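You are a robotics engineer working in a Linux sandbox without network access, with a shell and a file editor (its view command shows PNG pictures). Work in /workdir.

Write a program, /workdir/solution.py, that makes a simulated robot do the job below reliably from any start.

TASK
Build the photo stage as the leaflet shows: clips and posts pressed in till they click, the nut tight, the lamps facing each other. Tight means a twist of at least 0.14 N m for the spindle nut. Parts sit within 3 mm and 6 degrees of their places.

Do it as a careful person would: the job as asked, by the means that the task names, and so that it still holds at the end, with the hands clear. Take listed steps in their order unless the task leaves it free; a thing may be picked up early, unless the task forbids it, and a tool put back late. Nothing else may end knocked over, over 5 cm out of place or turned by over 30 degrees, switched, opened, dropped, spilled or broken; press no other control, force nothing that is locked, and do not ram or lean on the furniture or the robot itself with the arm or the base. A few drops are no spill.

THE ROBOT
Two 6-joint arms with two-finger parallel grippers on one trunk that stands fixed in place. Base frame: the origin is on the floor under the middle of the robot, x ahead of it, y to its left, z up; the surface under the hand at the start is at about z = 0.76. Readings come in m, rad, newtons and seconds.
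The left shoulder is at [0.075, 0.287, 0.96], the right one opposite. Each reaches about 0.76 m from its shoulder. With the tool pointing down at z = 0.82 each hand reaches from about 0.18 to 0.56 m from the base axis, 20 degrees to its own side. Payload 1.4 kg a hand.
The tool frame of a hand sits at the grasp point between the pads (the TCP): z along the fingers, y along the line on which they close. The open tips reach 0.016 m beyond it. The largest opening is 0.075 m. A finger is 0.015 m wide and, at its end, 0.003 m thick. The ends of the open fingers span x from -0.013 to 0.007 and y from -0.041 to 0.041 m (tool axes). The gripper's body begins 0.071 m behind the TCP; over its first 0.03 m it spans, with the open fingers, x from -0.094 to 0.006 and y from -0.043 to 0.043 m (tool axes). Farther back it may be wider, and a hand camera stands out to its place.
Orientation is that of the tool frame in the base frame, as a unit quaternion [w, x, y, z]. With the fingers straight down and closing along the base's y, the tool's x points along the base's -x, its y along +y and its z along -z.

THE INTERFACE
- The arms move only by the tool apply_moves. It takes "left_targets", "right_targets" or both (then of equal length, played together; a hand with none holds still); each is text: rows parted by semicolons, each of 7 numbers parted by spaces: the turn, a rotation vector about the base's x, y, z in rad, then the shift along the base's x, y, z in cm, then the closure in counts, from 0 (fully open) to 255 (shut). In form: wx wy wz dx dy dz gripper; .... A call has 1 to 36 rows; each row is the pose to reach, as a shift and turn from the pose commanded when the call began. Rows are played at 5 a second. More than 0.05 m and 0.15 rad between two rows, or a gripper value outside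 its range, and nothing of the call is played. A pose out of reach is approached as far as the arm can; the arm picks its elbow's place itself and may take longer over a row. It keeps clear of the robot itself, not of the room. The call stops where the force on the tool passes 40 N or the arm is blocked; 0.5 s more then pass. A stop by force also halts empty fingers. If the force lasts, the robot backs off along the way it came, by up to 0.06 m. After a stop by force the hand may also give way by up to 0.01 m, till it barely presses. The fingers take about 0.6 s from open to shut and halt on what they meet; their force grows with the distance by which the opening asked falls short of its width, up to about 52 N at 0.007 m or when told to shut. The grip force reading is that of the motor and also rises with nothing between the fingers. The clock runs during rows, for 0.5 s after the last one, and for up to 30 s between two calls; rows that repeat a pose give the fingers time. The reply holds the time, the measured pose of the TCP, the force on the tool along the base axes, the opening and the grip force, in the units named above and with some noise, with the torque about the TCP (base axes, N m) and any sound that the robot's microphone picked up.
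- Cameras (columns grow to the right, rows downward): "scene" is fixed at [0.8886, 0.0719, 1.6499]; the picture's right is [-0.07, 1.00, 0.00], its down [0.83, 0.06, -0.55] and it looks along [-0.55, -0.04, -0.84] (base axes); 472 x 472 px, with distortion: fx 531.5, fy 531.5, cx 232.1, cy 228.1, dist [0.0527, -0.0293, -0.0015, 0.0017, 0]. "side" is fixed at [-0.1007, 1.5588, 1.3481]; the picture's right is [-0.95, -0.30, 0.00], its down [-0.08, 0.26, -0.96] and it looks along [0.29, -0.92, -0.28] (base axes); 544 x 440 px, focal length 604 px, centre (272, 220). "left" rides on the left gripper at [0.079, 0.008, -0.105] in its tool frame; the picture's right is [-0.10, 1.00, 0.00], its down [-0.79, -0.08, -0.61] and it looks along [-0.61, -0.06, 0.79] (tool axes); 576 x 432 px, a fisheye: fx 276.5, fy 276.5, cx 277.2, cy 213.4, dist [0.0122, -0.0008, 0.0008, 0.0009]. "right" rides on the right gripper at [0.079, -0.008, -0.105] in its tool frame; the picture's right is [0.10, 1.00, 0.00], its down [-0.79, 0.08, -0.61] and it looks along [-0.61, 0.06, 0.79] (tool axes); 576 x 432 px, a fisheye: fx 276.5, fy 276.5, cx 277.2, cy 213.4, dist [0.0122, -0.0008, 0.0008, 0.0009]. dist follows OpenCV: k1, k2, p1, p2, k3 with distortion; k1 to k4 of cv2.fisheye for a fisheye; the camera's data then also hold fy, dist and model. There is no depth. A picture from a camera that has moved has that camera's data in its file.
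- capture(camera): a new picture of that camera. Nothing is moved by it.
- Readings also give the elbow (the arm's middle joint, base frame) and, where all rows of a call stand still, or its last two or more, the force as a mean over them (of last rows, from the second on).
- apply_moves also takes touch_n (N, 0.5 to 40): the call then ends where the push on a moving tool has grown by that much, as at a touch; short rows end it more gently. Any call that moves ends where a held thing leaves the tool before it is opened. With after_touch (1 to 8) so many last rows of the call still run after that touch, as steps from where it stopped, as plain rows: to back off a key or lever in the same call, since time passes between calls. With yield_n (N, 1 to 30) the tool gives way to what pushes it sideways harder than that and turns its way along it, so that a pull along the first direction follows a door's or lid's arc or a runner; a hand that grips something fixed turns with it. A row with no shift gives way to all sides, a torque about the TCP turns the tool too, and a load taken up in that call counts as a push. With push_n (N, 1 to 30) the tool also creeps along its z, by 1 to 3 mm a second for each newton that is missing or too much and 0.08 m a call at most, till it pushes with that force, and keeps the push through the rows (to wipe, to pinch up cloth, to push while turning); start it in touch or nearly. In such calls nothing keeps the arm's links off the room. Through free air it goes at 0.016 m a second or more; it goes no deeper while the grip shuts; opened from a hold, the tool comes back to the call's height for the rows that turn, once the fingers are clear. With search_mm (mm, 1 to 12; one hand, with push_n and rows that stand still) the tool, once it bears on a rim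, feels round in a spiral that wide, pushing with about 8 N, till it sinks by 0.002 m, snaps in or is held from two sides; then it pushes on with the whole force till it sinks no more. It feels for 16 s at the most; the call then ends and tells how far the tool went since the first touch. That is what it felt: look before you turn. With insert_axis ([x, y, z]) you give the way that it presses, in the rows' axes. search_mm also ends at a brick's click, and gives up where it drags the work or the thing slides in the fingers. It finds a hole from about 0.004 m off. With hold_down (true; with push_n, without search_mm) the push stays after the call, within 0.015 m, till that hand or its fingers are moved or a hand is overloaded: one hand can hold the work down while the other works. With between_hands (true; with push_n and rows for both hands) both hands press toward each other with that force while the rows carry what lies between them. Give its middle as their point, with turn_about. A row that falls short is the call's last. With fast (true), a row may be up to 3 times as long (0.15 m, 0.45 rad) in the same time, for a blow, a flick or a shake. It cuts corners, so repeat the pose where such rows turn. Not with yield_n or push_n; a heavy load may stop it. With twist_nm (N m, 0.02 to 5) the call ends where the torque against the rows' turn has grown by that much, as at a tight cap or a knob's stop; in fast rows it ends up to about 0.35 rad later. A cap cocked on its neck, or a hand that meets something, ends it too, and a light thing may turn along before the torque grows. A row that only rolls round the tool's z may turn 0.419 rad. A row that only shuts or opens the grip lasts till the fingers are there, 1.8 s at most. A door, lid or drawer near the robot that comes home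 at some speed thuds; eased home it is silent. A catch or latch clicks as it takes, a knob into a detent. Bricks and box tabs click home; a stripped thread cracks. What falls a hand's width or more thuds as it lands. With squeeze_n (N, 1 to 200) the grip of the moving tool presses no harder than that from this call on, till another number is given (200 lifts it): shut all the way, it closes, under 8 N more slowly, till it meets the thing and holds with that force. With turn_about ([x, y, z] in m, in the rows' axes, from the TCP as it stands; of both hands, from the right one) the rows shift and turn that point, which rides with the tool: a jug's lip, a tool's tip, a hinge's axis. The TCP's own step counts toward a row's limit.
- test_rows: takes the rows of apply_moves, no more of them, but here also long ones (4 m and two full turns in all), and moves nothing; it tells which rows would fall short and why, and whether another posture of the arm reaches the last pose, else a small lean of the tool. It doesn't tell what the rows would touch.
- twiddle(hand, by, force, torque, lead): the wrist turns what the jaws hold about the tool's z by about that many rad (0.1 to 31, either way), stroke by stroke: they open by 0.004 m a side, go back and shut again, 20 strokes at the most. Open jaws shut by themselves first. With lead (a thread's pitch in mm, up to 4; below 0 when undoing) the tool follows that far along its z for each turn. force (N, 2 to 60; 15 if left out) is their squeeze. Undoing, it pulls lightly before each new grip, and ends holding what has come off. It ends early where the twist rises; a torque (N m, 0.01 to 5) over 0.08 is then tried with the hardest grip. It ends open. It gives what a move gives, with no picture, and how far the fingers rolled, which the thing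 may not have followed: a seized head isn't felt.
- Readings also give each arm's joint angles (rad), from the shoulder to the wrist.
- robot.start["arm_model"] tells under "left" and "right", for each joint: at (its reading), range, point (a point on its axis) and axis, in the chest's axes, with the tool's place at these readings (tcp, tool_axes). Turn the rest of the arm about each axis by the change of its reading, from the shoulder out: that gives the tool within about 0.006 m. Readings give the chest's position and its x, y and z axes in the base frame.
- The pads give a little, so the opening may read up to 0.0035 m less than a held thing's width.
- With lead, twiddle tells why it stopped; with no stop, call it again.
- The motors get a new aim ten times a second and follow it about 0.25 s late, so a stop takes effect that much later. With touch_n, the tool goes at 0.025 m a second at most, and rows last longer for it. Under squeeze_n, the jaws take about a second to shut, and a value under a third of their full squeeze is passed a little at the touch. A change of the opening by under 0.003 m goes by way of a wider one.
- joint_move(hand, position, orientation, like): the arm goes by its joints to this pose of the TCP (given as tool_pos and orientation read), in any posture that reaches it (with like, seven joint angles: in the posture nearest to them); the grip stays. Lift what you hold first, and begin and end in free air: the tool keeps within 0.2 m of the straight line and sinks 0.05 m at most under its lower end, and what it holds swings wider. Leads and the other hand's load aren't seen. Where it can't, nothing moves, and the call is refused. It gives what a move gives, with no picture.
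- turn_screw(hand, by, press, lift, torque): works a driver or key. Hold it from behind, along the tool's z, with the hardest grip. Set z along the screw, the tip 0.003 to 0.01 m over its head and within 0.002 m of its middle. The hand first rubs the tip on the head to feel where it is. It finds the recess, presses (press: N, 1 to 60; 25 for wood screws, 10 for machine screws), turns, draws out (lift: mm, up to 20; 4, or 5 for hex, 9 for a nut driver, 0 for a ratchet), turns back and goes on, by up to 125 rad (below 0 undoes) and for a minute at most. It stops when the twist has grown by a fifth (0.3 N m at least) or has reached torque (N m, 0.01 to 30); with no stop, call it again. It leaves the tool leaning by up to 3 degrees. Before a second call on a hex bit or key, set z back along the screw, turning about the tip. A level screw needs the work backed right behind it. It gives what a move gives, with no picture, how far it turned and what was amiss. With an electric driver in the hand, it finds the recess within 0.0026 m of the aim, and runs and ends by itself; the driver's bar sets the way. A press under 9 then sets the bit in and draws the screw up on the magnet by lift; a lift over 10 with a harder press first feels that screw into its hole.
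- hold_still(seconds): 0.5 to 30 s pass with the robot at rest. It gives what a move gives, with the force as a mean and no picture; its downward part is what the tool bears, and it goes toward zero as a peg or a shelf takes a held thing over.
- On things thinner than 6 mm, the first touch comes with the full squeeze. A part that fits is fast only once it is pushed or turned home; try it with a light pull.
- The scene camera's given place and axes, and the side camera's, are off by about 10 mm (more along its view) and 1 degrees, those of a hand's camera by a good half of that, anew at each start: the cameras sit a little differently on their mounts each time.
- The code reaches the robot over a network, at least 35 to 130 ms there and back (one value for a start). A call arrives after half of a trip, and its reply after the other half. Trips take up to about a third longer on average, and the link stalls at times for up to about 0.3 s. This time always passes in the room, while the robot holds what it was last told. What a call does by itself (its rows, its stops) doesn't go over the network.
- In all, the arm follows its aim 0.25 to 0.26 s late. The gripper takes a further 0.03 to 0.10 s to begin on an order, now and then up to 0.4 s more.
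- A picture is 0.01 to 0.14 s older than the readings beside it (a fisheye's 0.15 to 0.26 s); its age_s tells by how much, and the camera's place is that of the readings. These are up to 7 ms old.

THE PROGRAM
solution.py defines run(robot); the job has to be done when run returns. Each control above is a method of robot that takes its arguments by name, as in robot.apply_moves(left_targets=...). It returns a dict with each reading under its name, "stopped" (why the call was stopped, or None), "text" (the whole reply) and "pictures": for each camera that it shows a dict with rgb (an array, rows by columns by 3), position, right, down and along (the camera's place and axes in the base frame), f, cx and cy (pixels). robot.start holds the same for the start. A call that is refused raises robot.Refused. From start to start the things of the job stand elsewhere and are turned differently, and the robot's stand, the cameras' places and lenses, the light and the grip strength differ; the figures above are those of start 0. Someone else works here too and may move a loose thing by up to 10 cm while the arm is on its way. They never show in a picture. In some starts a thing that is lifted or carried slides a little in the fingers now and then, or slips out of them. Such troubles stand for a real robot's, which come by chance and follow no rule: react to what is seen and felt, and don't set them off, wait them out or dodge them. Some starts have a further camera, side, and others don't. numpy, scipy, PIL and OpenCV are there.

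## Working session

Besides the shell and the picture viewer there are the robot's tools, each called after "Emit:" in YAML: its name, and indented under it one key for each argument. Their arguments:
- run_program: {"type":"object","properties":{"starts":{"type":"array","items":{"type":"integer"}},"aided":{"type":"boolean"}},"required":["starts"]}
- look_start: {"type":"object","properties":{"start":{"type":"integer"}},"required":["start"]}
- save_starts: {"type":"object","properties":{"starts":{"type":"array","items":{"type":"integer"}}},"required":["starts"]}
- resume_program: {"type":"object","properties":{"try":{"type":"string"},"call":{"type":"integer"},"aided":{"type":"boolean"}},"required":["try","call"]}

Start 0 reads:
time: 0.0
left_tool_pos: [0.2624, 0.0856, 0.9875]
left_orientation: [0.01, 0.007, 1.0, -0.003]
left_wrist_force: [0.0, -0.4, -0.1]
left_ft_torque: [0.01, -0.01, -0.01]
left_width: 0.075
left_finger_force: 0.0
left_joint angles: [0.721, 0.19, 0.0, 1.583, 1.347, 1.578, 0.707]
left_elbow: [0.1102, 0.2533, 1.2207]
right_tool_pos: [0.2879, -0.1672, 0.9872]
right_orientation: [0.002, -0.004, 1.0, 0.011]
right_wrist_force: [-0.3, 0.0, 0.1]
right_ft_torque: [0.0, 0.01, 0.01]
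right_width: 0.0748
right_finger_force: 0.1
right_joint angles: [0.445, 0.105, 0.0, 1.686, 1.337, 1.552, 0.436]
right_elbow: [0.1031, -0.2772, 1.2241]
chest position: [0.0001, 0.0, 0.9599]
chest axes: [[1.0, -0.0002, 0.0], [0.0002, 1.0, 0.0], [0.0, 0.0, 1.0]]
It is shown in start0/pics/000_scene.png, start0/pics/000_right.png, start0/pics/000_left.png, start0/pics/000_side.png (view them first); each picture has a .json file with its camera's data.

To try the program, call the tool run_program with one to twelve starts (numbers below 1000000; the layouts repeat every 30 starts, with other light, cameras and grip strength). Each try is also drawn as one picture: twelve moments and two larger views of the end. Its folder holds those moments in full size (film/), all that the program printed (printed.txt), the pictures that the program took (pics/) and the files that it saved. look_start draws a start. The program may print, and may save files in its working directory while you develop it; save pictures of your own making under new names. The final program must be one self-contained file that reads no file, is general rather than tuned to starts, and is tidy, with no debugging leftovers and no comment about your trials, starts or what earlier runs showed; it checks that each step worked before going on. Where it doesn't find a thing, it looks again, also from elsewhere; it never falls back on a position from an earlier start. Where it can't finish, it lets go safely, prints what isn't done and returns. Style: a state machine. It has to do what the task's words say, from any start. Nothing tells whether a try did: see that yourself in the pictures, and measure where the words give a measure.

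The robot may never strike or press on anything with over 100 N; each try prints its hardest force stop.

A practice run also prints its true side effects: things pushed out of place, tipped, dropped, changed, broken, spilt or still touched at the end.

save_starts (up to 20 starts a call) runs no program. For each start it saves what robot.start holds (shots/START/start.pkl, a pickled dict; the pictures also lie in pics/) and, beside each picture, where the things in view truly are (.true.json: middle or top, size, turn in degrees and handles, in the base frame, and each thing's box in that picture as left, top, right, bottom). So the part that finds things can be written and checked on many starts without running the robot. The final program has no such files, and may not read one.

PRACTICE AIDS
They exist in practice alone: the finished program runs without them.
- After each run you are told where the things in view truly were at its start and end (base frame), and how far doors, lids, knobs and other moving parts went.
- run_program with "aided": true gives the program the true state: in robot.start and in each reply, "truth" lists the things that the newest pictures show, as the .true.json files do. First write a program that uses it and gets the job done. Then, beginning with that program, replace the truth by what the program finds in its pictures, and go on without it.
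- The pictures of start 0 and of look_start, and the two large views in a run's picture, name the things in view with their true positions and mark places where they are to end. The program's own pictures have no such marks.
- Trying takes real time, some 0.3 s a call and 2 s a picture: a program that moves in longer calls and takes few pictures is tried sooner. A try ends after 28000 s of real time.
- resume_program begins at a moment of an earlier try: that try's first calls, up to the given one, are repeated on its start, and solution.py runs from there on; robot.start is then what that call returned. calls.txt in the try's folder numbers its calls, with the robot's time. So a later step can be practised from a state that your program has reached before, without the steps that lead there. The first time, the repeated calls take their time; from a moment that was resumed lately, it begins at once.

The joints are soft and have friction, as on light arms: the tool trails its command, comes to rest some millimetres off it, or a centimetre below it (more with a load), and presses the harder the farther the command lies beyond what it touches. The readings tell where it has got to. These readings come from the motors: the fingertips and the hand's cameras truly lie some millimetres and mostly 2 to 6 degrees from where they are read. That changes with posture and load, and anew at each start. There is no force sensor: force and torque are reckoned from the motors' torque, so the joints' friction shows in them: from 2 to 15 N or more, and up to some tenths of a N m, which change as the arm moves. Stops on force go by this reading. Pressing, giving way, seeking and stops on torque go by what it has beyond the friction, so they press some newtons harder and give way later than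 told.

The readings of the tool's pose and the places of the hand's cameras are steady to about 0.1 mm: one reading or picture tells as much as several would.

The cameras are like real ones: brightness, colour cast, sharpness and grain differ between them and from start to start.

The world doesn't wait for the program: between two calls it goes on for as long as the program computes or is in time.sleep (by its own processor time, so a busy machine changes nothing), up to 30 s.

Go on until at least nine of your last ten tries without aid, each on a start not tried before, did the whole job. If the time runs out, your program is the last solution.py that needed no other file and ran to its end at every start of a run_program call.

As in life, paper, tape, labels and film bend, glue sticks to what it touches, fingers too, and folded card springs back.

```bash
cd /workdir; ls -laR . | head -60; cat start0/pics/*.json | head -150
```

```text
.:
total 16
drwxr-xr-x  4 agent agent 4096 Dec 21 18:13 .
drwxr-xr-x 22 root  root  4096 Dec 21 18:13 ..
drwxr-xr-x  2 agent agent 4096 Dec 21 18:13 pics
drwxr-xr-x  3 agent agent 4096 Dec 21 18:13 start0

./pics:
total 8
drwxr-xr-x 2 agent agent 4096 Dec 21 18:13 .
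drwxr-xr-x 4 agent agent 4096 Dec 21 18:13 ..

./start0:
total 12
drwxr-xr-x 3 agent agent 4096 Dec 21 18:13 .
drwxr-xr-x 4 agent agent 4096 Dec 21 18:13 ..
drwxr-xr-x 2 agent agent 4096 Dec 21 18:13 pics

./start0/pics:
total 1296
drwxr-xr-x 2 agent agent   4096 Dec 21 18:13 .
drwxr-xr-x 3 agent agent   4096 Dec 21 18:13 ..
-rw-r--r-- 1 agent agent    276 Jan  1  1970 000_left.json
-rw-r--r-- 1 agent agent 321950 Jan  1  1970 000_left.png
-rw-r--r-- 1 agent agent    271 Jan  1  1970 000_right.json
-rw-r--r-- 1 agent agent 319469 Jan  1  1970 000_right.png
-rw-r--r-- 1 agent agent    277 Jan  1  1970 000_scene.json
-rw-r--r-- 1 agent agent 323174 Jan  1  1970 000_scene.png
-rw-r--r-- 1 agent agent    199 Jan  1  1970 000_side.json
-rw-r--r-- 1 agent agent 333561 Jan  1  1970 000_side.png
{"position": [0.1802, 0.0947, 1.0905], "right": [0.1111, 0.9938, -0.0043], "down": [0.7737, -0.0838, 0.6281], "along": [0.6238, -0.0731, -0.7781], "f": 276.5, "cx": 277.2, "cy": 213.4, "fy": 276.5, "dist": [0.0122, -0.0008, 0.0008, 0.0009], "model": "fisheye", "age_s": 0.188}{"position": [0.2089, -0.179, 1.0911], "right": [-0.1061, 0.9941, 0.0237], "down": [0.7839, 0.069, 0.617], "along": [0.6117, 0.084, -0.7867], "f": 276.5, "cx": 277.2, "cy": 213.4, "fy": 276.5, "dist": [0.0122, -0.0008, 0.0008, 0.0009], "model": "fisheye", "age_s": 0.201}{"position": [0.8886, 0.0719, 1.6499], "right": [-0.0679, 0.9977, 0.0], "down": [0.8344, 0.0568, -0.5482], "along": [-0.5469, -0.0372, -0.8363], "f": 531.5, "cx": 232.1, "cy": 228.1, "fy": 531.5, "dist": [0.0527, -0.0293, -0.0015, 0.0017, 0], "model": "radial", "age_s": 0.123}{"position": [-0.1007, 1.5588, 1.3481], "right": [-0.9533, -0.3019, 0.0], "down": [-0.0836, 0.2641, -0.9609], "along": [0.2901, -0.916, -0.2771], "f": 604.4, "cx": 272.0, "cy": 220.0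, "age_s": 0.074}
```

View /workdir/start0/pics/000_scene.png

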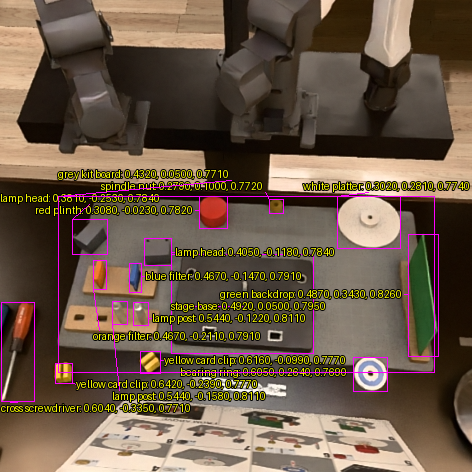

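View /workdir/start0/pics/000_right.png

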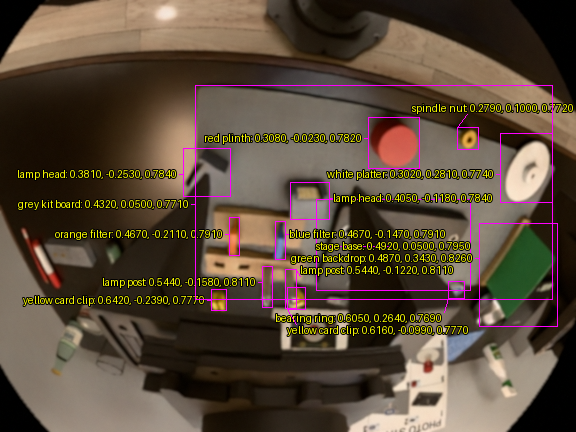

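View /workdir/start0/pics/000_left.png

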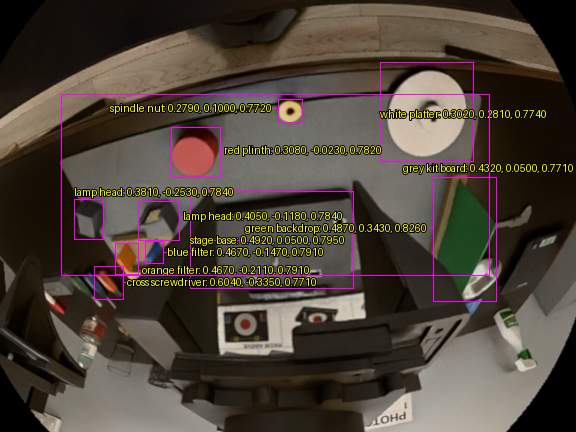

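View /workdir/start0/pics/000_side.png

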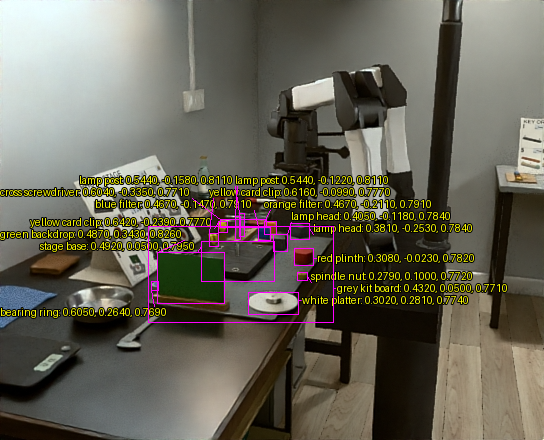

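Emit:
save_starts:
  starts: [0,1,2,3,4,5,6,7,8,9,10,11,12,13,14,15,16,17,18,19]

```text
shots/0: start.pkl, pics/000_scene.true.json, pics/000_right.true.json, pics/000_left.true.json, pics/000_side.true.json
shots/1: start.pkl, pics/000_scene.true.json, pics/000_right.true.json, pics/000_left.true.json, pics/000_side.true.json
shots/2: start.pkl, pics/000_scene.true.json, pics/000_right.true.json, pics/000_left.true.json, pics/000_side.true.json
shots/3: start.pkl, pics/000_scene.true.json, pics/000_right.true.json, pics/000_left.true.json, pics/000_side.true.json
shots/4: start.pkl, pics/000_scene.true.json, pics/000_right.true.json, pics/000_left.true.json, pics/000_side.true.json
shots/5: start.pkl, pics/000_scene.true.json, pics/000_right.true.json, pics/000_left.true.json, pics/000_side.true.json
shots/6: start.pkl, pics/000_scene.true.json, pics/000_right.true.json, pics/000_left.true.json, pics/000_side.true.json
shots/7: start.pkl, pics/000_scene.true.json, pics/000_right.true.json, pics/000_left.true.json, pics/000_side.true.json
shots/8: start.pkl, pics/000_scene.true.json, pics/000_right.true.json, pics/000_left.true.json, pics/000_side.true.json
shots/9: start.pkl, pics/000_scene.true.json, pics/000_right.true.json, pics/000_left.true.json, pics/000_side.true.json
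shots/10: start.pkl, pics/000_scene.true.json, pics/000_right.true.json, pics/000_left.true.json, pics/000_side.true.json
shots/11: start.pkl, pics/000_scene.true.json, pics/000_right.true.json, pics/000_left.true.json, pics/000_side.true.json
shots/12: start.pkl, pics/000_scene.true.json, pics/000_right.true.json, pics/000_left.true.json, pics/000_side.true.json
shots/13: start.pkl, pics/000_scene.true.json, pics/000_right.true.json, pics/000_left.true.json, pics/000_side.true.json
shots/14: start.pkl, pics/000_scene.true.json, pics/000_right.true.json, pics/000_left.true.json, pics/000_side.true.json
shots/15: start.pkl, pics/000_scene.true.json, pics/000_right.true.json, pics/000_left.true.json, pics/000_side.true.json
shots/16: start.pkl, pics/000_scene.true.json, pics/000_right.true.json, pics/000_left.true.json, pics/000_side.true.json
shots/17: start.pkl, pics/000_scene.true.json, pics/000_right.true.json, pics/000_left.true.json, pics/000_side.true.json
shots/18: start.pkl, pics/000_scene.true.json, pics/000_right.true.json, pics/000_left.true.json, pics/000_side.true.json
shots/19: start.pkl, pics/000_scene.true.json, pics/000_right.true.json, pics/000_left.true.json, pics/000_side.true.json
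```

Emit:
look_start:
  start: 1

```text
time: 0.0
left_tool_pos: [0.2909, 0.1697, 0.9869]
left_orientation: [0.009, 0.007, 1.0, 0.006]
left_wrist_force: [1.1, -0.3, -0.3]
left_ft_torque: [0.02, -0.05, -0.01]
left_width: 0.0749
left_finger_force: 0.1
left_joint angles: [0.456, 0.113, 0.0, 1.676, 1.342, 1.59, 0.442]
left_elbow: [0.1076, 0.2798, 1.2204]
right_tool_pos: [0.2842, -0.4286, 1.0122]
right_orientation: [-0.012, 0.007, 1.0, -0.002]
right_wrist_force: [-0.6, 0.1, -0.2]
right_ft_torque: [-0.01, 0.0, 0.02]
right_width: 0.0749
right_finger_force: 0.0
right_joint angles: [-0.442, 0.12, 0.0, 1.574, 1.466, 1.587, -0.428]
right_elbow: [0.1076, -0.3235, 1.2196]
chest position: [0.0, 0.0002, 0.9602]
chest axes: [[1.0, 0.0, 0.0], [0.0, 1.0, 0.0], [0.0, 0.0, 1.0]]
pictures: runs/002_start1/pics/000_scene.png, runs/002_start1/pics/000_right.png, runs/002_start1/pics/000_left.png, runs/002_start1/pics/000_side.png
```

```bash
cd /workdir; ls -R shots/0; cat shots/0/pics/000_scene.true.json; echo; cat shots/0/pics/000_left.true.json; echo; python3 -c "
import pickle
d=pickle.load(open('shots/0/start.pkl','rb'))
for k,v in d.items():
    if k!='pictures': print(k,':',v)
for k,v in d['pictures'].items(): print(k,{a:(b if a!='rgb' else b.shape) for a,b in v.items()})
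"; nproc; free -g; python3 -V; pip list 2>/dev/null
```

```text
shots/0:
pics
start.pkl

shots/0/pics:
000_left.json
000_left.png
000_left.true.json
000_right.json
000_right.png
000_right.true.json
000_scene.json
000_scene.png
000_scene.true.json
000_side.json
000_side.png
000_side.true.json
{"time_s": 0.0, "things": [{"name": "stage base", "centre": [0.492, 0.05, 0.795], "size": [0.24, 0.17, 0.059], "yaw": -90.0, "tilt": 0, "foot_top_z": [0.766, 0.825], "box": [171, 254, 313, 353]}, {"name": "bearing ring", "centre": [0.605, 0.264, 0.769], "size": [0.052, 0.052, 0.01], "yaw": -75.0, "tilt": 9, "foot_top_z": [0.759, 0.779], "box": [353, 357, 387, 391]}, {"name": "white platter", "centre": [0.302, 0.281, 0.774], "size": [0.12, 0.12, 0.017], "yaw": 22.0, "tilt": 0, "foot_top_z": [0.766, 0.783], "box": [337, 196, 400, 248]}, {"name": "red plinth", "centre": [0.308, -0.023, 0.782], "size": [0.054, 0.054, 0.033], "yaw": 135.0, "tilt": 0, "foot_top_z": [0.766, 0.799], "box": [199, 196, 227, 228]}, {"name": "green backdrop", "centre": [0.487, 0.343, 0.826], "size": [0.17, 0.003, 0.12], "yaw": 0.0, "tilt": 2, "foot_top_z": [0.766, 0.886], "box": [408, 235, 438, 356]}, {"name": "lamp head", "centre": [0.405, -0.118, 0.784], "size": [0.036, 0.046, 0.036], "yaw": -174.0, "tilt": 0, "foot_top_z": [0.766, 0.802], "box": [144, 238, 171, 265]}, {"name": "orange filter", "centre": [0.467, -0.211, 0.791], "size": [0.01, 0.038, 0.051], "yaw": -90.0, "tilt": 2, "foot_top_z": [0.766, 0.817], "box": [93, 260, 106, 289]}, {"name": "lamp head", "centre": [0.381, -0.253, 0.784], "size": [0.036, 0.046, 0.036], "yaw": -119.0, "tilt": 0, "foot_top_z": [0.766, 0.802], "box": [72, 219, 107, 254]}, {"name": "blue filter", "centre": [0.467, -0.147, 0.791], "size": [0.01, 0.038, 0.051], "yaw": -90.0,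 "tilt": 3, "foot_top_z": [0.766, 0.817], "box": [129, 263, 141, 292]}, {"name": "spindle nut", "centre": [0.279, 0.1, 0.772], "size": [0.026, 0.026, 0.012], "yaw": -102.0, "tilt": 0, "foot_top_z": [0.766, 0.778], "box": [269, 199, 283, 213]}, {"name": "yellow card clip", "centre": [0.642, -0.239, 0.777], "size": [0.024, 0.02, 0.034], "yaw": 12.0, "tilt": 0, "foot_top_z": [0.76, 0.794], "box": [55, 363, 72, 383]}, {"name": "yellow card clip", "centre": [0.616, -0.099, 0.777], "size": [0.024, 0.02, 0.034], "yaw": -46.0, "tilt": 0, "foot_top_z": [0.76, 0.794], "box": [140, 351, 160, 373]}, {"name": "lamp post", "centre": [0.544, -0.122, 0.811], "size": [0.014, 0.014, 0.085], "yaw": -90.0, "tilt": 0, "foot_top_z": [0.769, 0.854], "box": [133, 302, 148, 325]}, {"name": "lamp post", "centre": [0.544, -0.158, 0.811], "size": [0.014, 0.014, 0.085], "yaw": -90.0, "tilt": 0, "foot_top_z": [0.769, 0.854], "box": [112, 301, 127, 324]}, {"name": "grey kit board", "centre": [0.432, 0.05, 0.771], "size": [0.64, 0.32, 0.022], "yaw": -90.0, "tilt": 0, "foot_top_z": [0.76, 0.782], "box": [58, 196, 434, 372]}, {"name": "cross screwdriver", "centre": [0.604, -0.335, 0.771], "size": [0.172, 0.026, 0.023], "yaw": 3.0, "tilt": 0, "foot_top_z": [0.76, 0.783], "box": [1, 302, 34, 401]}]}
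{"time_s": 0.0, "things": [{"name": "stage base", "centre": [0.492, 0.05, 0.795], "size": [0.24, 0.17, 0.059], "yaw": -90.0, "tilt": 0, "foot_top_z": [0.766, 0.825], "box": [190, 191, 353, 288]}, {"name": "bearing ring", "centre": [0.605, 0.264, 0.769], "size": [0.052, 0.052, 0.01], "yaw": -75.0, "tilt": 9, "foot_top_z": [0.759, 0.779]}, {"name": "white platter", "centre": [0.302, 0.281, 0.774], "size": [0.12, 0.12, 0.017], "yaw": 22.0, "tilt": 0, "foot_top_z": [0.766, 0.783], "box": [380, 62, 473, 161]}, {"name": "red plinth", "centre": [0.308, -0.023, 0.782], "size": [0.054, 0.054, 0.033], "yaw": 135.0, "tilt": 0, "foot_top_z": [0.766, 0.799], "box": [171, 127, 220, 177]}, {"name": "green backdrop", "centre": [0.487, 0.343, 0.826], "size": [0.17, 0.003, 0.12], "yaw": 0.0, "tilt": 2, "foot_top_z": [0.766, 0.886], "box": [433, 177, 496, 301]}, {"name": "lamp head", "centre": [0.405, -0.118, 0.784], "size": [0.036, 0.046, 0.036], "yaw": -174.0, "tilt": 0, "foot_top_z": [0.766, 0.802], "box": [138, 201, 179, 240]}, {"name": "orange filter", "centre": [0.467, -0.211, 0.791], "size": [0.01, 0.038, 0.051], "yaw": -90.0, "tilt": 2, "foot_top_z": [0.766, 0.817], "box": [115, 243, 138, 274]}, {"name": "lamp head", "centre": [0.381, -0.253, 0.784], "size": [0.036, 0.046, 0.036], "yaw": -119.0, "tilt": 0, "foot_top_z": [0.766, 0.802], "box": [74, 199, 103, 239]}, {"name": "blue filter", "centre": [0.467, -0.147, 0.791], "size": [0.01, 0.038, 0.051], "yaw": -90.0, "tilt": 3, "foot_top_z": [0.766, 0.817], "box": [145, 241, 163, 263]}, {"name": "spindle nut", "centre": [0.279, 0.1, 0.772], "size": [0.026, 0.026, 0.012], "yaw": -102.0, "tilt": 0, "foot_top_z": [0.766, 0.778], "box": [278, 99, 302, 122]}, {"name": "yellow card clip", "centre": [0.642, -0.239, 0.777], "size": [0.024, 0.02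, 0.034], "yaw": 12.0, "tilt": 0, "foot_top_z": [0.76, 0.794]}, {"name": "yellow card clip", "centre": [0.616, -0.099, 0.777], "size": [0.024, 0.02, 0.034], "yaw": -46.0, "tilt": 0, "foot_top_z": [0.76, 0.794]}, {"name": "lamp post", "centre": [0.544, -0.122, 0.811], "size": [0.014, 0.014, 0.085], "yaw": -90.0, "tilt": 0, "foot_top_z": [0.769, 0.854]}, {"name": "lamp post", "centre": [0.544, -0.158, 0.811], "size": [0.014, 0.014, 0.085], "yaw": -90.0, "tilt": 0, "foot_top_z": [0.769, 0.854]}, {"name": "grey kit board", "centre": [0.432, 0.05, 0.771], "size": [0.64, 0.32, 0.022], "yaw": -90.0, "tilt": 0, "foot_top_z": [0.76, 0.782], "box": [61, 94, 489, 275]}, {"name": "cross screwdriver", "centre": [0.604, -0.335, 0.771], "size": [0.172, 0.026, 0.023], "yaw": 3.0, "tilt": 0, "foot_top_z": [0.76, 0.783], "box": [94, 266, 123, 299]}]}
stopped : None
text : time: 0.0
left_tool_pos: [0.2624, 0.0856, 0.9875]
left_orientation: [0.01, 0.007, 1.0, -0.003]
left_wrist_force: [0.0, -0.4, -0.1]
left_ft_torque: [0.01, -0.01, -0.01]
left_width: 0.075
left_finger_force: 0.0
left_joint angles: [0.721, 0.19, 0.0, 1.583, 1.347, 1.578, 0.707]
left_elbow: [0.1102, 0.2533, 1.2207]
right_tool_pos: [0.2879, -0.1672, 0.9872]
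right_orientation: [0.002, -0.004, 1.0, 0.011]
right_wrist_force: [-0.3, 0.0, 0.1]
right_ft_torque: [0.0, 0.01, 0.01]
right_width: 0.0748
right_finger_force: 0.1
right_joint angles: [0.445, 0.105, 0.0, 1.686, 1.337, 1.552, 0.436]
right_elbow: [0.1031, -0.2772, 1.2241]
chest position: [0.0001, 0.0, 0.9599]
chest axes: [[1.0, -0.0002, 0.0], [0.0002, 1.0, 0.0], [0.0, 0.0, 1.0]]
time : 0.0
left_tool_pos : [0.2624, 0.0856, 0.9875]
left_orientation : [0.01, 0.007, 1.0, -0.003]
left_wrist_force : [0.0, -0.4, -0.1]
left_ft_torque : [0.01, -0.01, -0.01]
left_width : 0.075
left_finger_force : 0.0
left_joint angles : [0.721, 0.19, 0.0, 1.583, 1.347, 1.578, 0.707]
left_elbow : [0.1102, 0.2533, 1.2207]
right_tool_pos : [0.2879, -0.1672, 0.9872]
right_orientation : [0.002, -0.004, 1.0, 0.011]
right_wrist_force : [-0.3, 0.0, 0.1]
right_ft_torque : [0.0, 0.01, 0.01]
right_width : 0.0748
right_finger_force : 0.1
right_joint angles : [0.445, 0.105, 0.0, 1.686, 1.337, 1.552, 0.436]
right_elbow : [0.1031, -0.2772, 1.2241]
chest position : [0.0001, 0.0, 0.9599]
chest axes : [[1.0, -0.0002, 0.0], [0.0002, 1.0, 0.0], [0.0, 0.0, 1.0]]
arm_model : {'left': {'at': [0.72065, 0.19024, 0.0, 1.58371, 1.34774, 1.57778, 0.70668], 'range': [[-2.58309, 3.01942], [-1.53589, 2.05949], [0.0, 0.0], [0.03491, 3.05433], [-1.53589, 1.53589], [0.03491, 3.10669], [-2.05949, 2.05949]], 'point': [[0.06, 0.3, -0.0409], [0.075, 0.2868, 0.0], [0.075, 0.2868, 0.0], [0.1125, 0.2538, 0.2592], [0.3019, 0.0875, 0.2686], [0.3327, 0.0605, 0.1954], [0.3037, 0.0863, 0.1593]], 'axis': [[0.0, 0.0, -1.0], [0.6598, 0.7514, 0.0], [0.0, 0.0, 0.0], [0.6598, 0.7514, 0.0], [0.6598, 0.7514, 0.0], [0.7513, -0.6597, 0.02], [-0.0196, 0.0079, 0.9998]], 'slides': [False, False, False, False, False, False, False], 'tcp': [0.2623, 0.0858, 0.0275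], 'tool_axes': [[-0.9997, 0.0139, -0.0197], [0.014, 0.9999, -0.0076], [0.0196, -0.0079, -0.9998]]}, 'right': {'at': [0.44523, 0.10472, 0.0, 1.68634, 1.3371, 1.55177, 0.4372], 'range': [[-2.58309, 3.01942], [-1.53589, 2.05949], [0.0, 0.0], [0.03491, 3.05433], [-1.53589, 1.53589], [0.03491, 3.10669], [-2.05949, 2.05949]], 'point': [[0.06, -0.3, -0.0409], [0.078, -0.2914, 0.0], [0.078, -0.2914, 0.0], [0.1029, -0.2795, 0.2626], [0.3305, -0.1709, 0.2676], [0.3671, -0.1535, 0.1941], [0.3316, -0.1697, 0.1583]], 'axis': [[0.0, 0.0, 1.0], [-0.4307, 0.9025, 0.0], [0.0, 0.0, 0.0], [-0.4307, 0.9025, 0.0], [-0.4307, 0.9025, 0.0], [-0.9024, -0.4307, -0.0133], [0.0038, 0.023, -0.9997]], 'slides': [False, False, False, False, False, False, False], 'tcp': [0.2881, -0.167, 0.0271], 'tool_axes': [[-1.0, -0.0081, -0.004], [-0.0082, 0.9997, 0.0229], [0.0038, 0.023, -0.9997]]}}
scene {'position': array([0.8886, 0.0719, 1.6499]), 'right': array([-0.0679,  0.9977,  0.    ]), 'down': array([ 0.8344,  0.0568, -0.5482]), 'along': array([-0.5469, -0.0372, -0.8363]), 'f': 531.5, 'cx': 232.1, 'cy': 228.1, 'fy': 531.5, 'dist': array([ 0.0527, -0.0293, -0.0015,  0.0017,  0.    ]), 'model': 'radial', 'age_s': 0.123, 'rgb': (472, 472, 3)}
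right {'position': array([ 0.2089, -0.179 ,  1.0911]), 'right': array([-0.1061,  0.9941,  0.0237]), 'down': array([0.7839, 0.069 , 0.617 ]), 'along': array([ 0.6117,  0.084 , -0.7867]), 'f': 276.5, 'cx': 277.2, 'cy': 213.4, 'fy': 276.5, 'dist': array([ 0.0122, -0.0008,  0.0008,  0.0009]), 'model': 'fisheye', 'age_s': 0.201, 'rgb': (432, 576, 3)}
left {'position': array([0.1802, 0.0947, 1.0905]), 'right': array([ 0.1111,  0.9938, -0.0043]), 'down': array([ 0.7737, -0.0838,  0.6281]), 'along': array([ 0.6238, -0.0731, -0.7781]), 'f': 276.5, 'cx': 277.2, 'cy': 213.4, 'fy': 276.5, 'dist': array([ 0.0122, -0.0008,  0.0008,  0.0009]), 'model': 'fisheye', 'age_s': 0.188, 'rgb': (432, 576, 3)}
side {'position': array([-0.1007,  1.5588,  1.3481]), 'right': array([-0.9533, -0.3019,  0.    ]), 'down': array([-0.0836,  0.2641, -0.9609]), 'along': array([ 0.2901, -0.916 , -0.2771]), 'f': 604.4, 'cx': 272.0, 'cy': 220.0, 'age_s': 0.074, 'rgb': (440, 544, 3)}
2
               total        used        free      shared  buff/cache   available
Mem:               3           0           3           0           0           3
Swap:              0           0           0
Python 3.13.15
```

View /workdir/runs/002_start1/pics/000_scene.png

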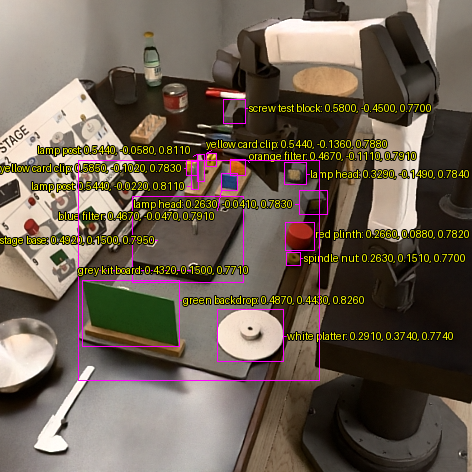

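Emit:
save_starts:
  starts: [20,21,22,23,24,25,26,27,28,29,30,31,32,33,34,35,36,37,38,39]

```text
shots/20: start.pkl, pics/000_scene.true.json, pics/000_right.true.json, pics/000_left.true.json, pics/000_side.true.json
shots/21: start.pkl, pics/000_scene.true.json, pics/000_right.true.json, pics/000_left.true.json, pics/000_side.true.json
shots/22: start.pkl, pics/000_scene.true.json, pics/000_right.true.json, pics/000_left.true.json, pics/000_side.true.json
shots/23: start.pkl, pics/000_scene.true.json, pics/000_right.true.json, pics/000_left.true.json, pics/000_side.true.json
shots/24: start.pkl, pics/000_scene.true.json, pics/000_right.true.json, pics/000_left.true.json, pics/000_side.true.json
shots/25: start.pkl, pics/000_scene.true.json, pics/000_right.true.json, pics/000_left.true.json, pics/000_side.true.json
shots/26: start.pkl, pics/000_scene.true.json, pics/000_right.true.json, pics/000_left.true.json, pics/000_side.true.json
shots/27: start.pkl, pics/000_scene.true.json, pics/000_right.true.json, pics/000_left.true.json, pics/000_side.true.json
shots/28: start.pkl, pics/000_scene.true.json, pics/000_right.true.json, pics/000_left.true.json, pics/000_side.true.json
shots/29: start.pkl, pics/000_scene.true.json, pics/000_right.true.json, pics/000_left.true.json, pics/000_side.true.json
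shots/30: start.pkl, pics/000_scene.true.json, pics/000_right.true.json, pics/000_left.true.json, pics/000_side.true.json
shots/31: start.pkl, pics/000_scene.true.json, pics/000_right.true.json, pics/000_left.true.json, pics/000_side.true.json
shots/32: start.pkl, pics/000_scene.true.json, pics/000_right.true.json, pics/000_left.true.json, pics/000_side.true.json
shots/33: start.pkl, pics/000_scene.true.json, pics/000_right.true.json, pics/000_left.true.json, pics/000_side.true.json
shots/34: start.pkl, pics/000_scene.true.json, pics/000_right.true.json, pics/000_left.true.json, pics/000_side.true.json
shots/35: start.pkl, pics/000_scene.true.json, pics/000_right.true.json, pics/000_left.true.json, pics/000_side.true.json
shots/36: start.pkl, pics/000_scene.true.json, pics/000_right.true.json, pics/000_left.true.json, pics/000_side.true.json
shots/37: start.pkl, pics/000_scene.true.json, pics/000_right.true.json, pics/000_left.true.json, pics/000_side.true.json
shots/38: start.pkl, pics/000_scene.true.json, pics/000_right.true.json, pics/000_left.true.json, pics/000_side.true.json
shots/39: start.pkl, pics/000_scene.true.json, pics/000_right.true.json, pics/000_left.true.json, pics/000_side.true.json
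```

```bash
cd /workdir; mkdir -p v; cat > mont.py <<'E'
import pickle,sys,cv2,numpy as np
def load(s): return pickle.load(open(f'shots/{s}/start.pkl','rb'))
def mont(ims,cols,w,h):
    rows=(len(ims)+cols-1)//cols
    M=np.zeros((rows*h,cols*w,3),np.uint8)
    for i,(t,im) in enumerate(ims):
        sc=min(w/im.shape[1],h/im.shape[0])
        im=cv2.resize(im,None,fx=sc,fy=sc,interpolation=cv2.INTER_AREA if sc<1 else cv2.INTER_CUBIC)[:h,:w]
        r,c=divmod(i,cols)
        M[r*h:r*h+im.shape[0],c*w:c*w+im.shape[1]]=im
        cv2.putText(M,str(t),(c*w+4,r*h+18),0,0.6,(255,255,0),2)
    return M
if __name__=='__main__':
  for k in range(0,20,12):
    ims=[(s,load(s)['pictures']['scene']['rgb']) for s in range(k,min(k+12,20))]
    cv2.imwrite(f'v/scene{k}.png',mont(ims,4,480,480)[...,::-1])
  for s in range(20):
    d=load(s); print(s,{k:(v['rgb'].shape,np.round(v['position'],2),v['f'],v.get('model')) for k,v in d['pictures'].items()})
E
python3 mont.py
```

```text
0 {'scene': ((472, 472, 3), array([0.89, 0.07, 1.65]), 531.5, 'radial'), 'right': ((432, 576, 3), array([ 0.21, -0.18,  1.09]), 276.5, 'fisheye'), 'left': ((432, 576, 3), array([0.18, 0.09, 1.09]), 276.5, 'fisheye'), 'side': ((440, 544, 3), array([-0.1 ,  1.56,  1.35]), 604.4, None)}
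1 {'scene': ((472, 472, 3), array([0.08, 1.08, 1.59]), 592.6, 'radial'), 'right': ((432, 576, 3), array([ 0.21, -0.43,  1.12]), 276.5, 'fisheye'), 'left': ((432, 576, 3), array([0.21, 0.18, 1.09]), 276.5, 'fisheye'), 'side': ((440, 544, 3), array([ 0.82, -0.75,  1.18]), 477.4, None)}
2 {'scene': ((472, 472, 3), array([0.03, 0.74, 1.37]), 452.7, 'radial'), 'right': ((432, 576, 3), array([ 0.22, -0.16,  1.09]), 276.5, 'fisheye'), 'left': ((432, 576, 3), array([0.18, 0.08, 1.09]), 276.5, 'fisheye'), 'side': ((440, 544, 3), array([ 0.13, -0.7 ,  1.07]), 604.4, None)}
3 {'scene': ((472, 472, 3), array([ 0.08, -1.06,  1.59]), 643.4, 'radial'), 'right': ((432, 576, 3), array([ 0.24, -0.25,  1.12]), 276.5, 'fisheye'), 'left': ((432, 576, 3), array([0.21, 0.42, 1.09]), 276.5, 'fisheye'), 'side': ((440, 544, 3), array([-0.38, -1.43,  1.4 ]), 604.4, None)}
4 {'scene': ((472, 472, 3), array([-0.07,  0.35,  1.66]), 461.8, 'radial'), 'right': ((432, 576, 3), array([ 0.16, -0.49,  1.09]), 276.5, 'fisheye'), 'left': ((432, 576, 3), array([0.2 , 0.44, 1.09]), 276.5, 'fisheye'), 'side': ((440, 544, 3), array([-0.49, -0.9 ,  1.32]), 604.4, None)}
5 {'scene': ((472, 472, 3), array([0.8, 0. , 1.6]), 489.1, 'radial'), 'right': ((432, 576, 3), array([ 0.23, -0.14,  1.09]), 276.5, 'fisheye'), 'left': ((432, 576, 3), array([0.19, 0.08, 1.09]), 276.5, 'fisheye'), 'side': ((440, 544, 3), array([0.21, 0.8 , 1.28]), 505.4, None)}
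6 {'scene': ((472, 472, 3), array([ 0.77, -0.62,  1.43]), 525.1, 'radial'), 'right': ((432, 576, 3), array([ 0.22, -0.42,  1.09]), 276.5, 'fisheye'), 'left': ((432, 576, 3), array([0.24, 0.29, 1.11]), 276.5, 'fisheye'), 'side': ((440, 544, 3), array([0.16, 0.94, 1.13]), 511.6, None)}
7 {'scene': ((472, 472, 3), array([0.2 , 0.69, 1.42]), 449.3, 'radial'), 'right': ((432, 576, 3), array([ 0.22, -0.28,  1.09]), 276.5, 'fisheye'), 'left': ((432, 576, 3), array([0.19, 0.04, 1.09]), 276.5, 'fisheye'), 'side': ((440, 544, 3), array([-0.08, -0.79,  1.14]), 538.9, None)}
8 {'scene': ((472, 472, 3), array([ 0.13, -0.51,  1.7 ]), 592.9, 'radial'), 'right': ((432, 576, 3), array([ 0.2 , -0.44,  1.09]), 276.5, 'fisheye'), 'left': ((432, 576, 3), array([0.25, 0.23, 1.11]), 276.5, 'fisheye'), 'side': ((440, 544, 3), array([0.07, 1.28, 1.17]), 604.4, None)}
9 {'scene': ((472, 472, 3), array([0.9 , 0.38, 1.45]), 505.6, 'radial'), 'right': ((432, 576, 3), array([ 0.19, -0.07,  1.09]), 276.5, 'fisheye'), 'left': ((432, 576, 3), array([0.22, 0.16, 1.09]), 276.5, 'fisheye'), 'side': ((440, 544, 3), array([-0.  ,  0.86,  1.18]), 474.4, None)}
10 {'scene': ((472, 472, 3), array([ 0.75, -0.21,  1.53]), 446.8, 'radial'), 'right': ((432, 576, 3), array([ 0.19, -0.06,  1.09]), 276.5, 'fisheye'), 'left': ((432, 576, 3), array([0.25, 0.23, 1.09]), 276.5, 'fisheye'), 'side': ((440, 544, 3), array([ 0.19, -0.65,  1.12]), 589.0, None)}
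11 {'scene': ((472, 472, 3), array([0.96, 0.2 , 1.59]), 500.5, 'radial'), 'right': ((432, 576, 3), array([ 0.19, -0.46,  1.09]), 276.5, 'fisheye'), 'left': ((432, 576, 3), array([0.21, 0.17, 1.09]), 276.5, 'fisheye'), 'side': ((440, 544, 3), array([0.09, 0.81, 1.2 ]), 471.3, None)}
12 {'scene': ((472, 472, 3), array([0.07, 0.7 , 1.39]), 424.9, 'radial'), 'right': ((432, 576, 3), array([ 0.25, -0.23,  1.09]), 276.5, 'fisheye'), 'left': ((432, 576, 3), array([0.19, 0.05, 1.09]), 276.5, 'fisheye'), 'side': ((440, 544, 3), array([-0.18, -1.43,  1.34]), 604.4, None)}
13 {'scene': ((472, 472, 3), array([0.78, 0.47, 1.44]), 533.9, 'radial'), 'right': ((432, 576, 3), array([ 0.22, -0.16,  1.11]), 276.5, 'fisheye'), 'left': ((432, 576, 3), array([0.19, 0.06, 1.09]), 276.5, 'fisheye'), 'side': ((440, 544, 3), array([-0.18, -0.99,  1.41]), 604.4, None)}
14 {'scene': ((472, 472, 3), array([ 0.86, -0.15,  1.58]), 490.3, 'radial'), 'right': ((432, 576, 3), array([ 0.21, -0.17,  1.09]), 276.5, 'fisheye'), 'left': ((432, 576, 3), array([0.23, 0.13, 1.09]), 276.5, 'fisheye'), 'side': ((440, 544, 3), array([ 0.01, -0.73,  1.22]), 558.3, None)}
15 {'scene': ((472, 472, 3), array([0.05, 0.73, 1.45]), 454.5, 'radial'), 'right': ((432, 576, 3), array([ 0.23, -0.14,  1.09]), 276.5, 'fisheye'), 'left': ((432, 576, 3), array([0.19, 0.07, 1.09]), 276.5, 'fisheye'), 'side': ((440, 544, 3), array([ 0.1 , -0.71,  1.12]), 490.3, None)}
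16 {'scene': ((472, 472, 3), array([ 0.17, -0.49,  1.69]), 471.3, 'radial'), 'right': ((432, 576, 3), array([ 0.21, -0.42,  1.09]), 276.5, 'fisheye'), 'left': ((432, 576, 3), array([0.24, 0.24, 1.12]), 276.5, 'fisheye'), 'side': ((440, 544, 3), array([0.09, 1.27, 1.2 ]), 604.4, None)}
17 {'scene': ((472, 472, 3), array([0.94, 0.21, 1.51]), 487.6, 'radial'), 'right': ((432, 576, 3), array([ 0.25, -0.23,  1.09]), 276.5, 'fisheye'), 'left': ((432, 576, 3), array([0.18, 0.1 , 1.11]), 276.5, 'fisheye'), 'side': ((440, 544, 3), array([ 0.23, -0.73,  1.11]), 586.1, None)}
18 {'scene': ((472, 472, 3), array([ 0.76, -0.4 ,  1.58]), 472.2, 'radial'), 'right': ((432, 576, 3), array([ 0.21, -0.17,  1.09]), 276.5, 'fisheye'), 'left': ((432, 576, 3), array([0.23, 0.14, 1.09]), 276.5, 'fisheye'), 'side': ((440, 544, 3), array([-0.16, -1.03,  1.25]), 604.4, None)}
19 {'scene': ((472, 472, 3), array([ 0.78, -0.29,  1.59]), 391.3, 'radial'), 'right': ((432, 576, 3), array([ 0.21, -0.18,  1.09]), 276.5, 'fisheye'), 'left': ((432, 576, 3), array([0.18, 0.08, 1.09]), 276.5, 'fisheye'), 'side': ((440, 544, 3), array([ 0.12, -0.8 ,  1.2 ]), 561.7, None)}
```

View /workdir/v/scene0.png

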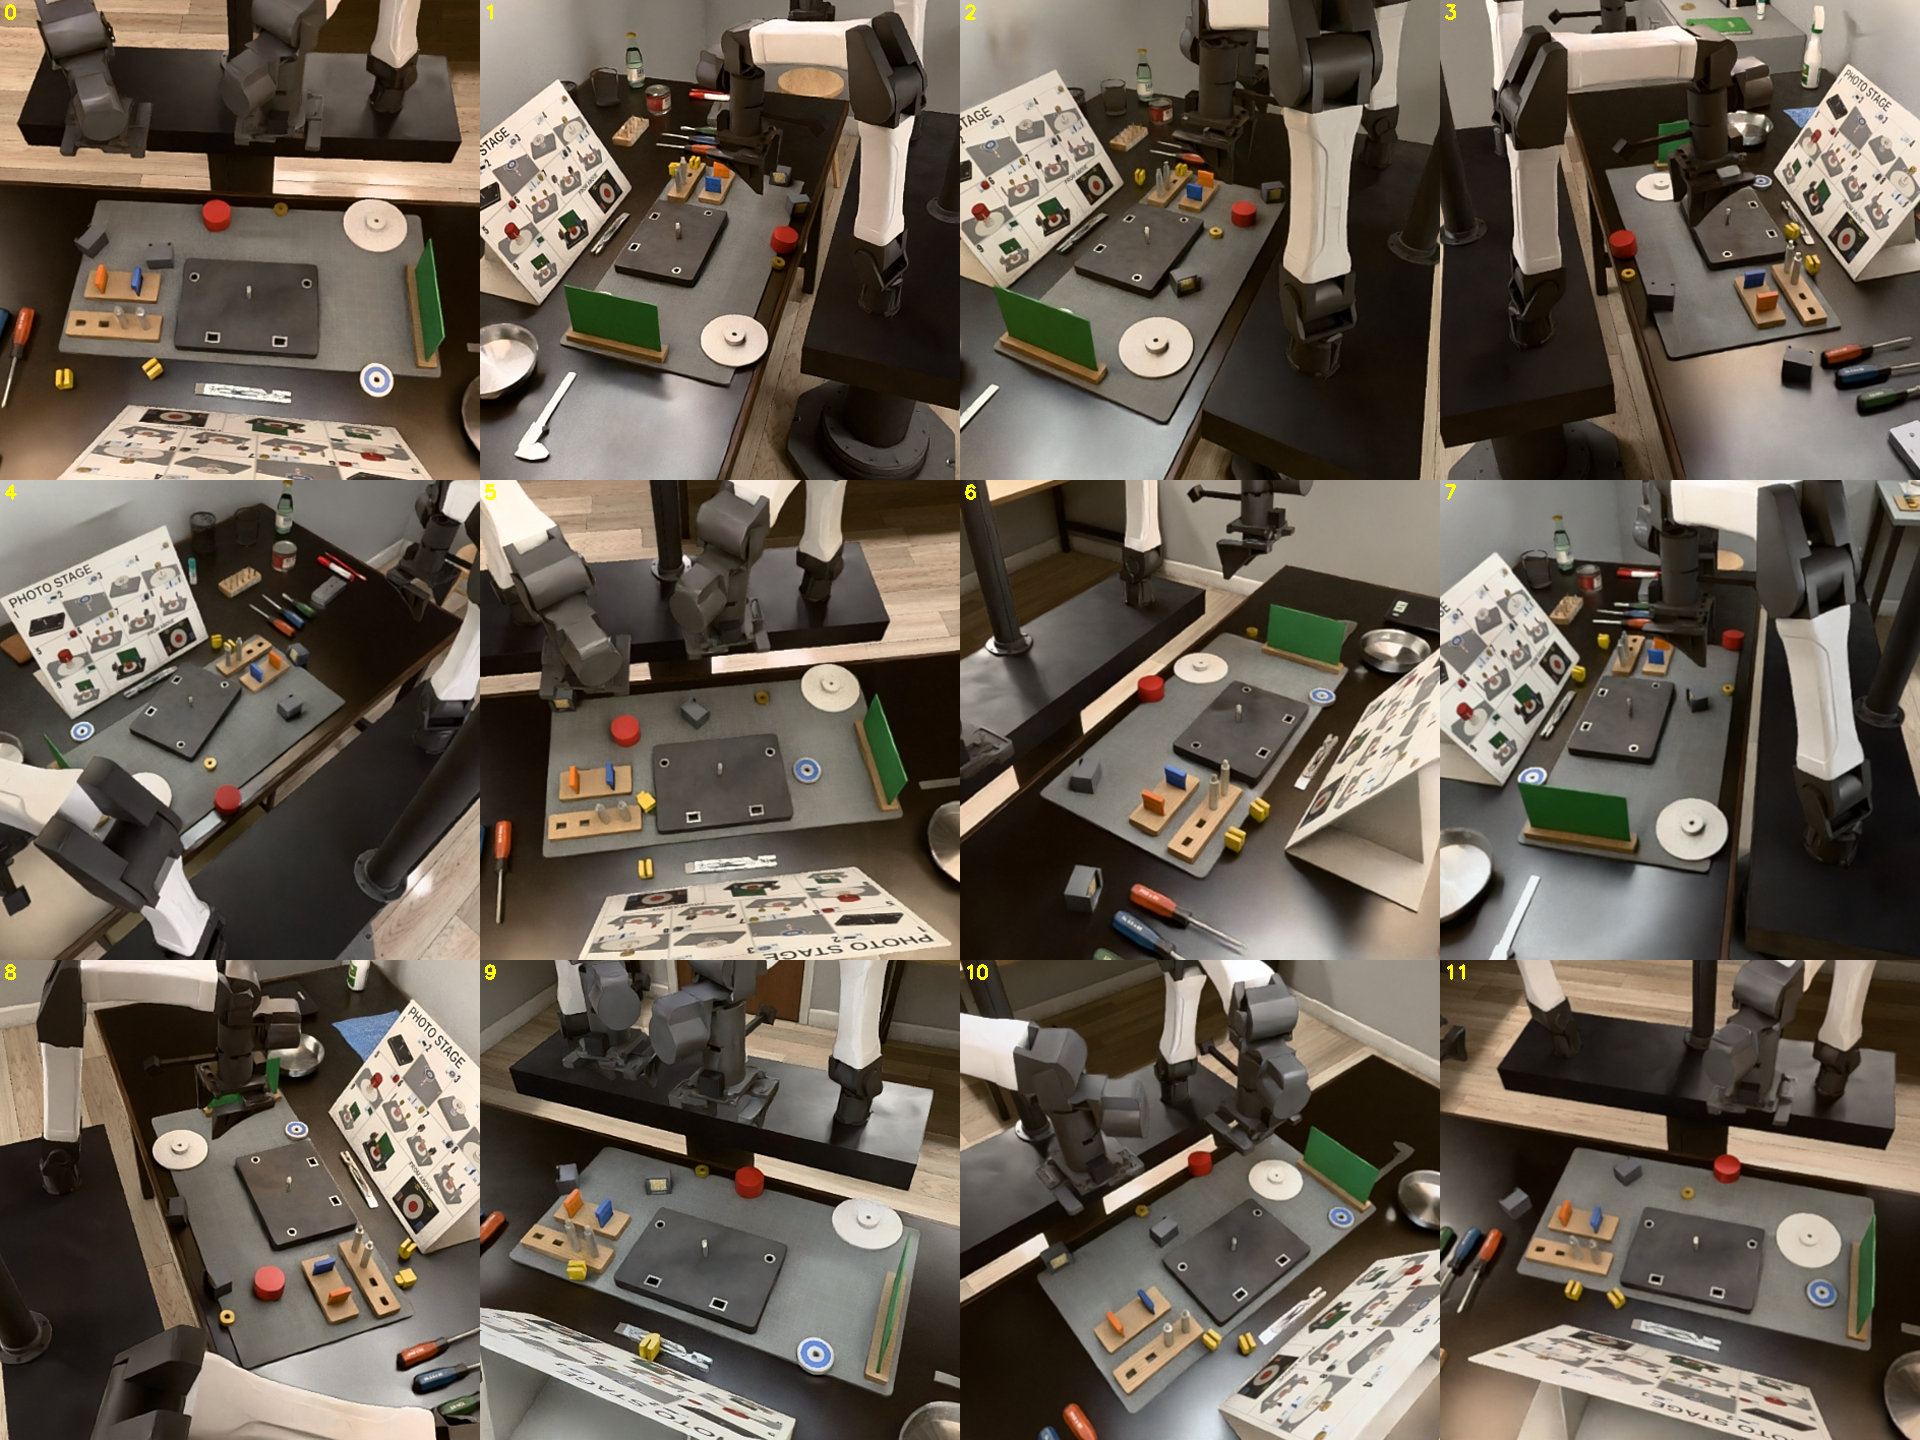

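```bash
cd /workdir; cat > tt.py <<'E'
import json,glob,sys
for s in range(30):
    T={}
    for c in ['scene','left','right','side']:
        try: d=json.load(open(f'shots/{s}/pics/000_{c}.true.json'))
        except: continue
        for t in d['things']:
            T[(t['name'],tuple(t['centre']))]=t
    print('==',s)
    b=[t for (n,c),t in T.items() if n=='stage base'][0]
    out=[]
    for (n,c),t in sorted(T.items()):
        out.append(f"{n.split()[-1] if n.split()[-1] not in('filter',) else n[:4]}({c[0]*1000:.0f},{c[1]*1000:.0f},{c[2]*1000:.0f};{t['yaw']:.0f}{'/t%d'%t['tilt'] if t['tilt']>3 else ''})")
    print(' '.join(out))
E
python3 tt.py
```

```text
== 0
ring(605,264,769;-75/t9) blue(467,-147,791;-90) screwdriver(604,-335,771;3) backdrop(487,343,826;0) board(432,50,771;-90) head(381,-253,784;-119) head(405,-118,784;-174) post(544,-158,811;-90) post(544,-122,811;-90) oran(467,-211,791;-90) plinth(308,-23,782;135) nut(279,100,772;-102) base(492,50,795;-90) platter(302,281,774;22) clip(616,-99,777;-46) clip(642,-239,777;12)
== 1
ring(561,360,771;-34) blue(467,-47,791;-90) backdrop(487,443,826;0) board(432,150,771;-90) head(263,-41,783;124/t10) head(329,-149,784;89) post(544,-58,811;-90) post(544,-22,811;-90) oran(467,-111,791;-90) plinth(266,88,782;24/t12) block(580,-450,770;-84) nut(263,151,770;-98/t18) base(492,150,795;-90) platter(291,374,774;-166) clip(544,-136,788;-90) clip(585,-102,783;-172)
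== 2
ring(473,334,771;-141) blue(417,-97,791;-90) screwdriver(554,-285,771;3) backdrop(437,393,826;0) board(382,100,771;-90) head(257,-192,784;128) head(314,168,784;138) post(494,-108,811;-90) post(494,-72,811;-90) oran(417,-161,791;-90) plinth(290,-82,782;170) nut(325,-5,772;110) base(442,100,795;-90) platter(298,310,774;171) clip(494,-186,788;-90) clip(584,-133,777;-76)
== 3Traceback (most recent call last):
  File "/workdir/tt.py", line 13, in <module>
    out.append(f"{n.split()[-1] if n.split()[-1] not in('filter',) else n[:4]}({c[0]*1000:.0f},{c[1]*1000:.0f},{c[2]*1000:.0f};{t['yaw']:.0f}{'/t%d'%t['tilt'] if t['tilt']>3 else ''})")
                                                                                                                                ~^^^^^^^
KeyError: 'yaw'
```

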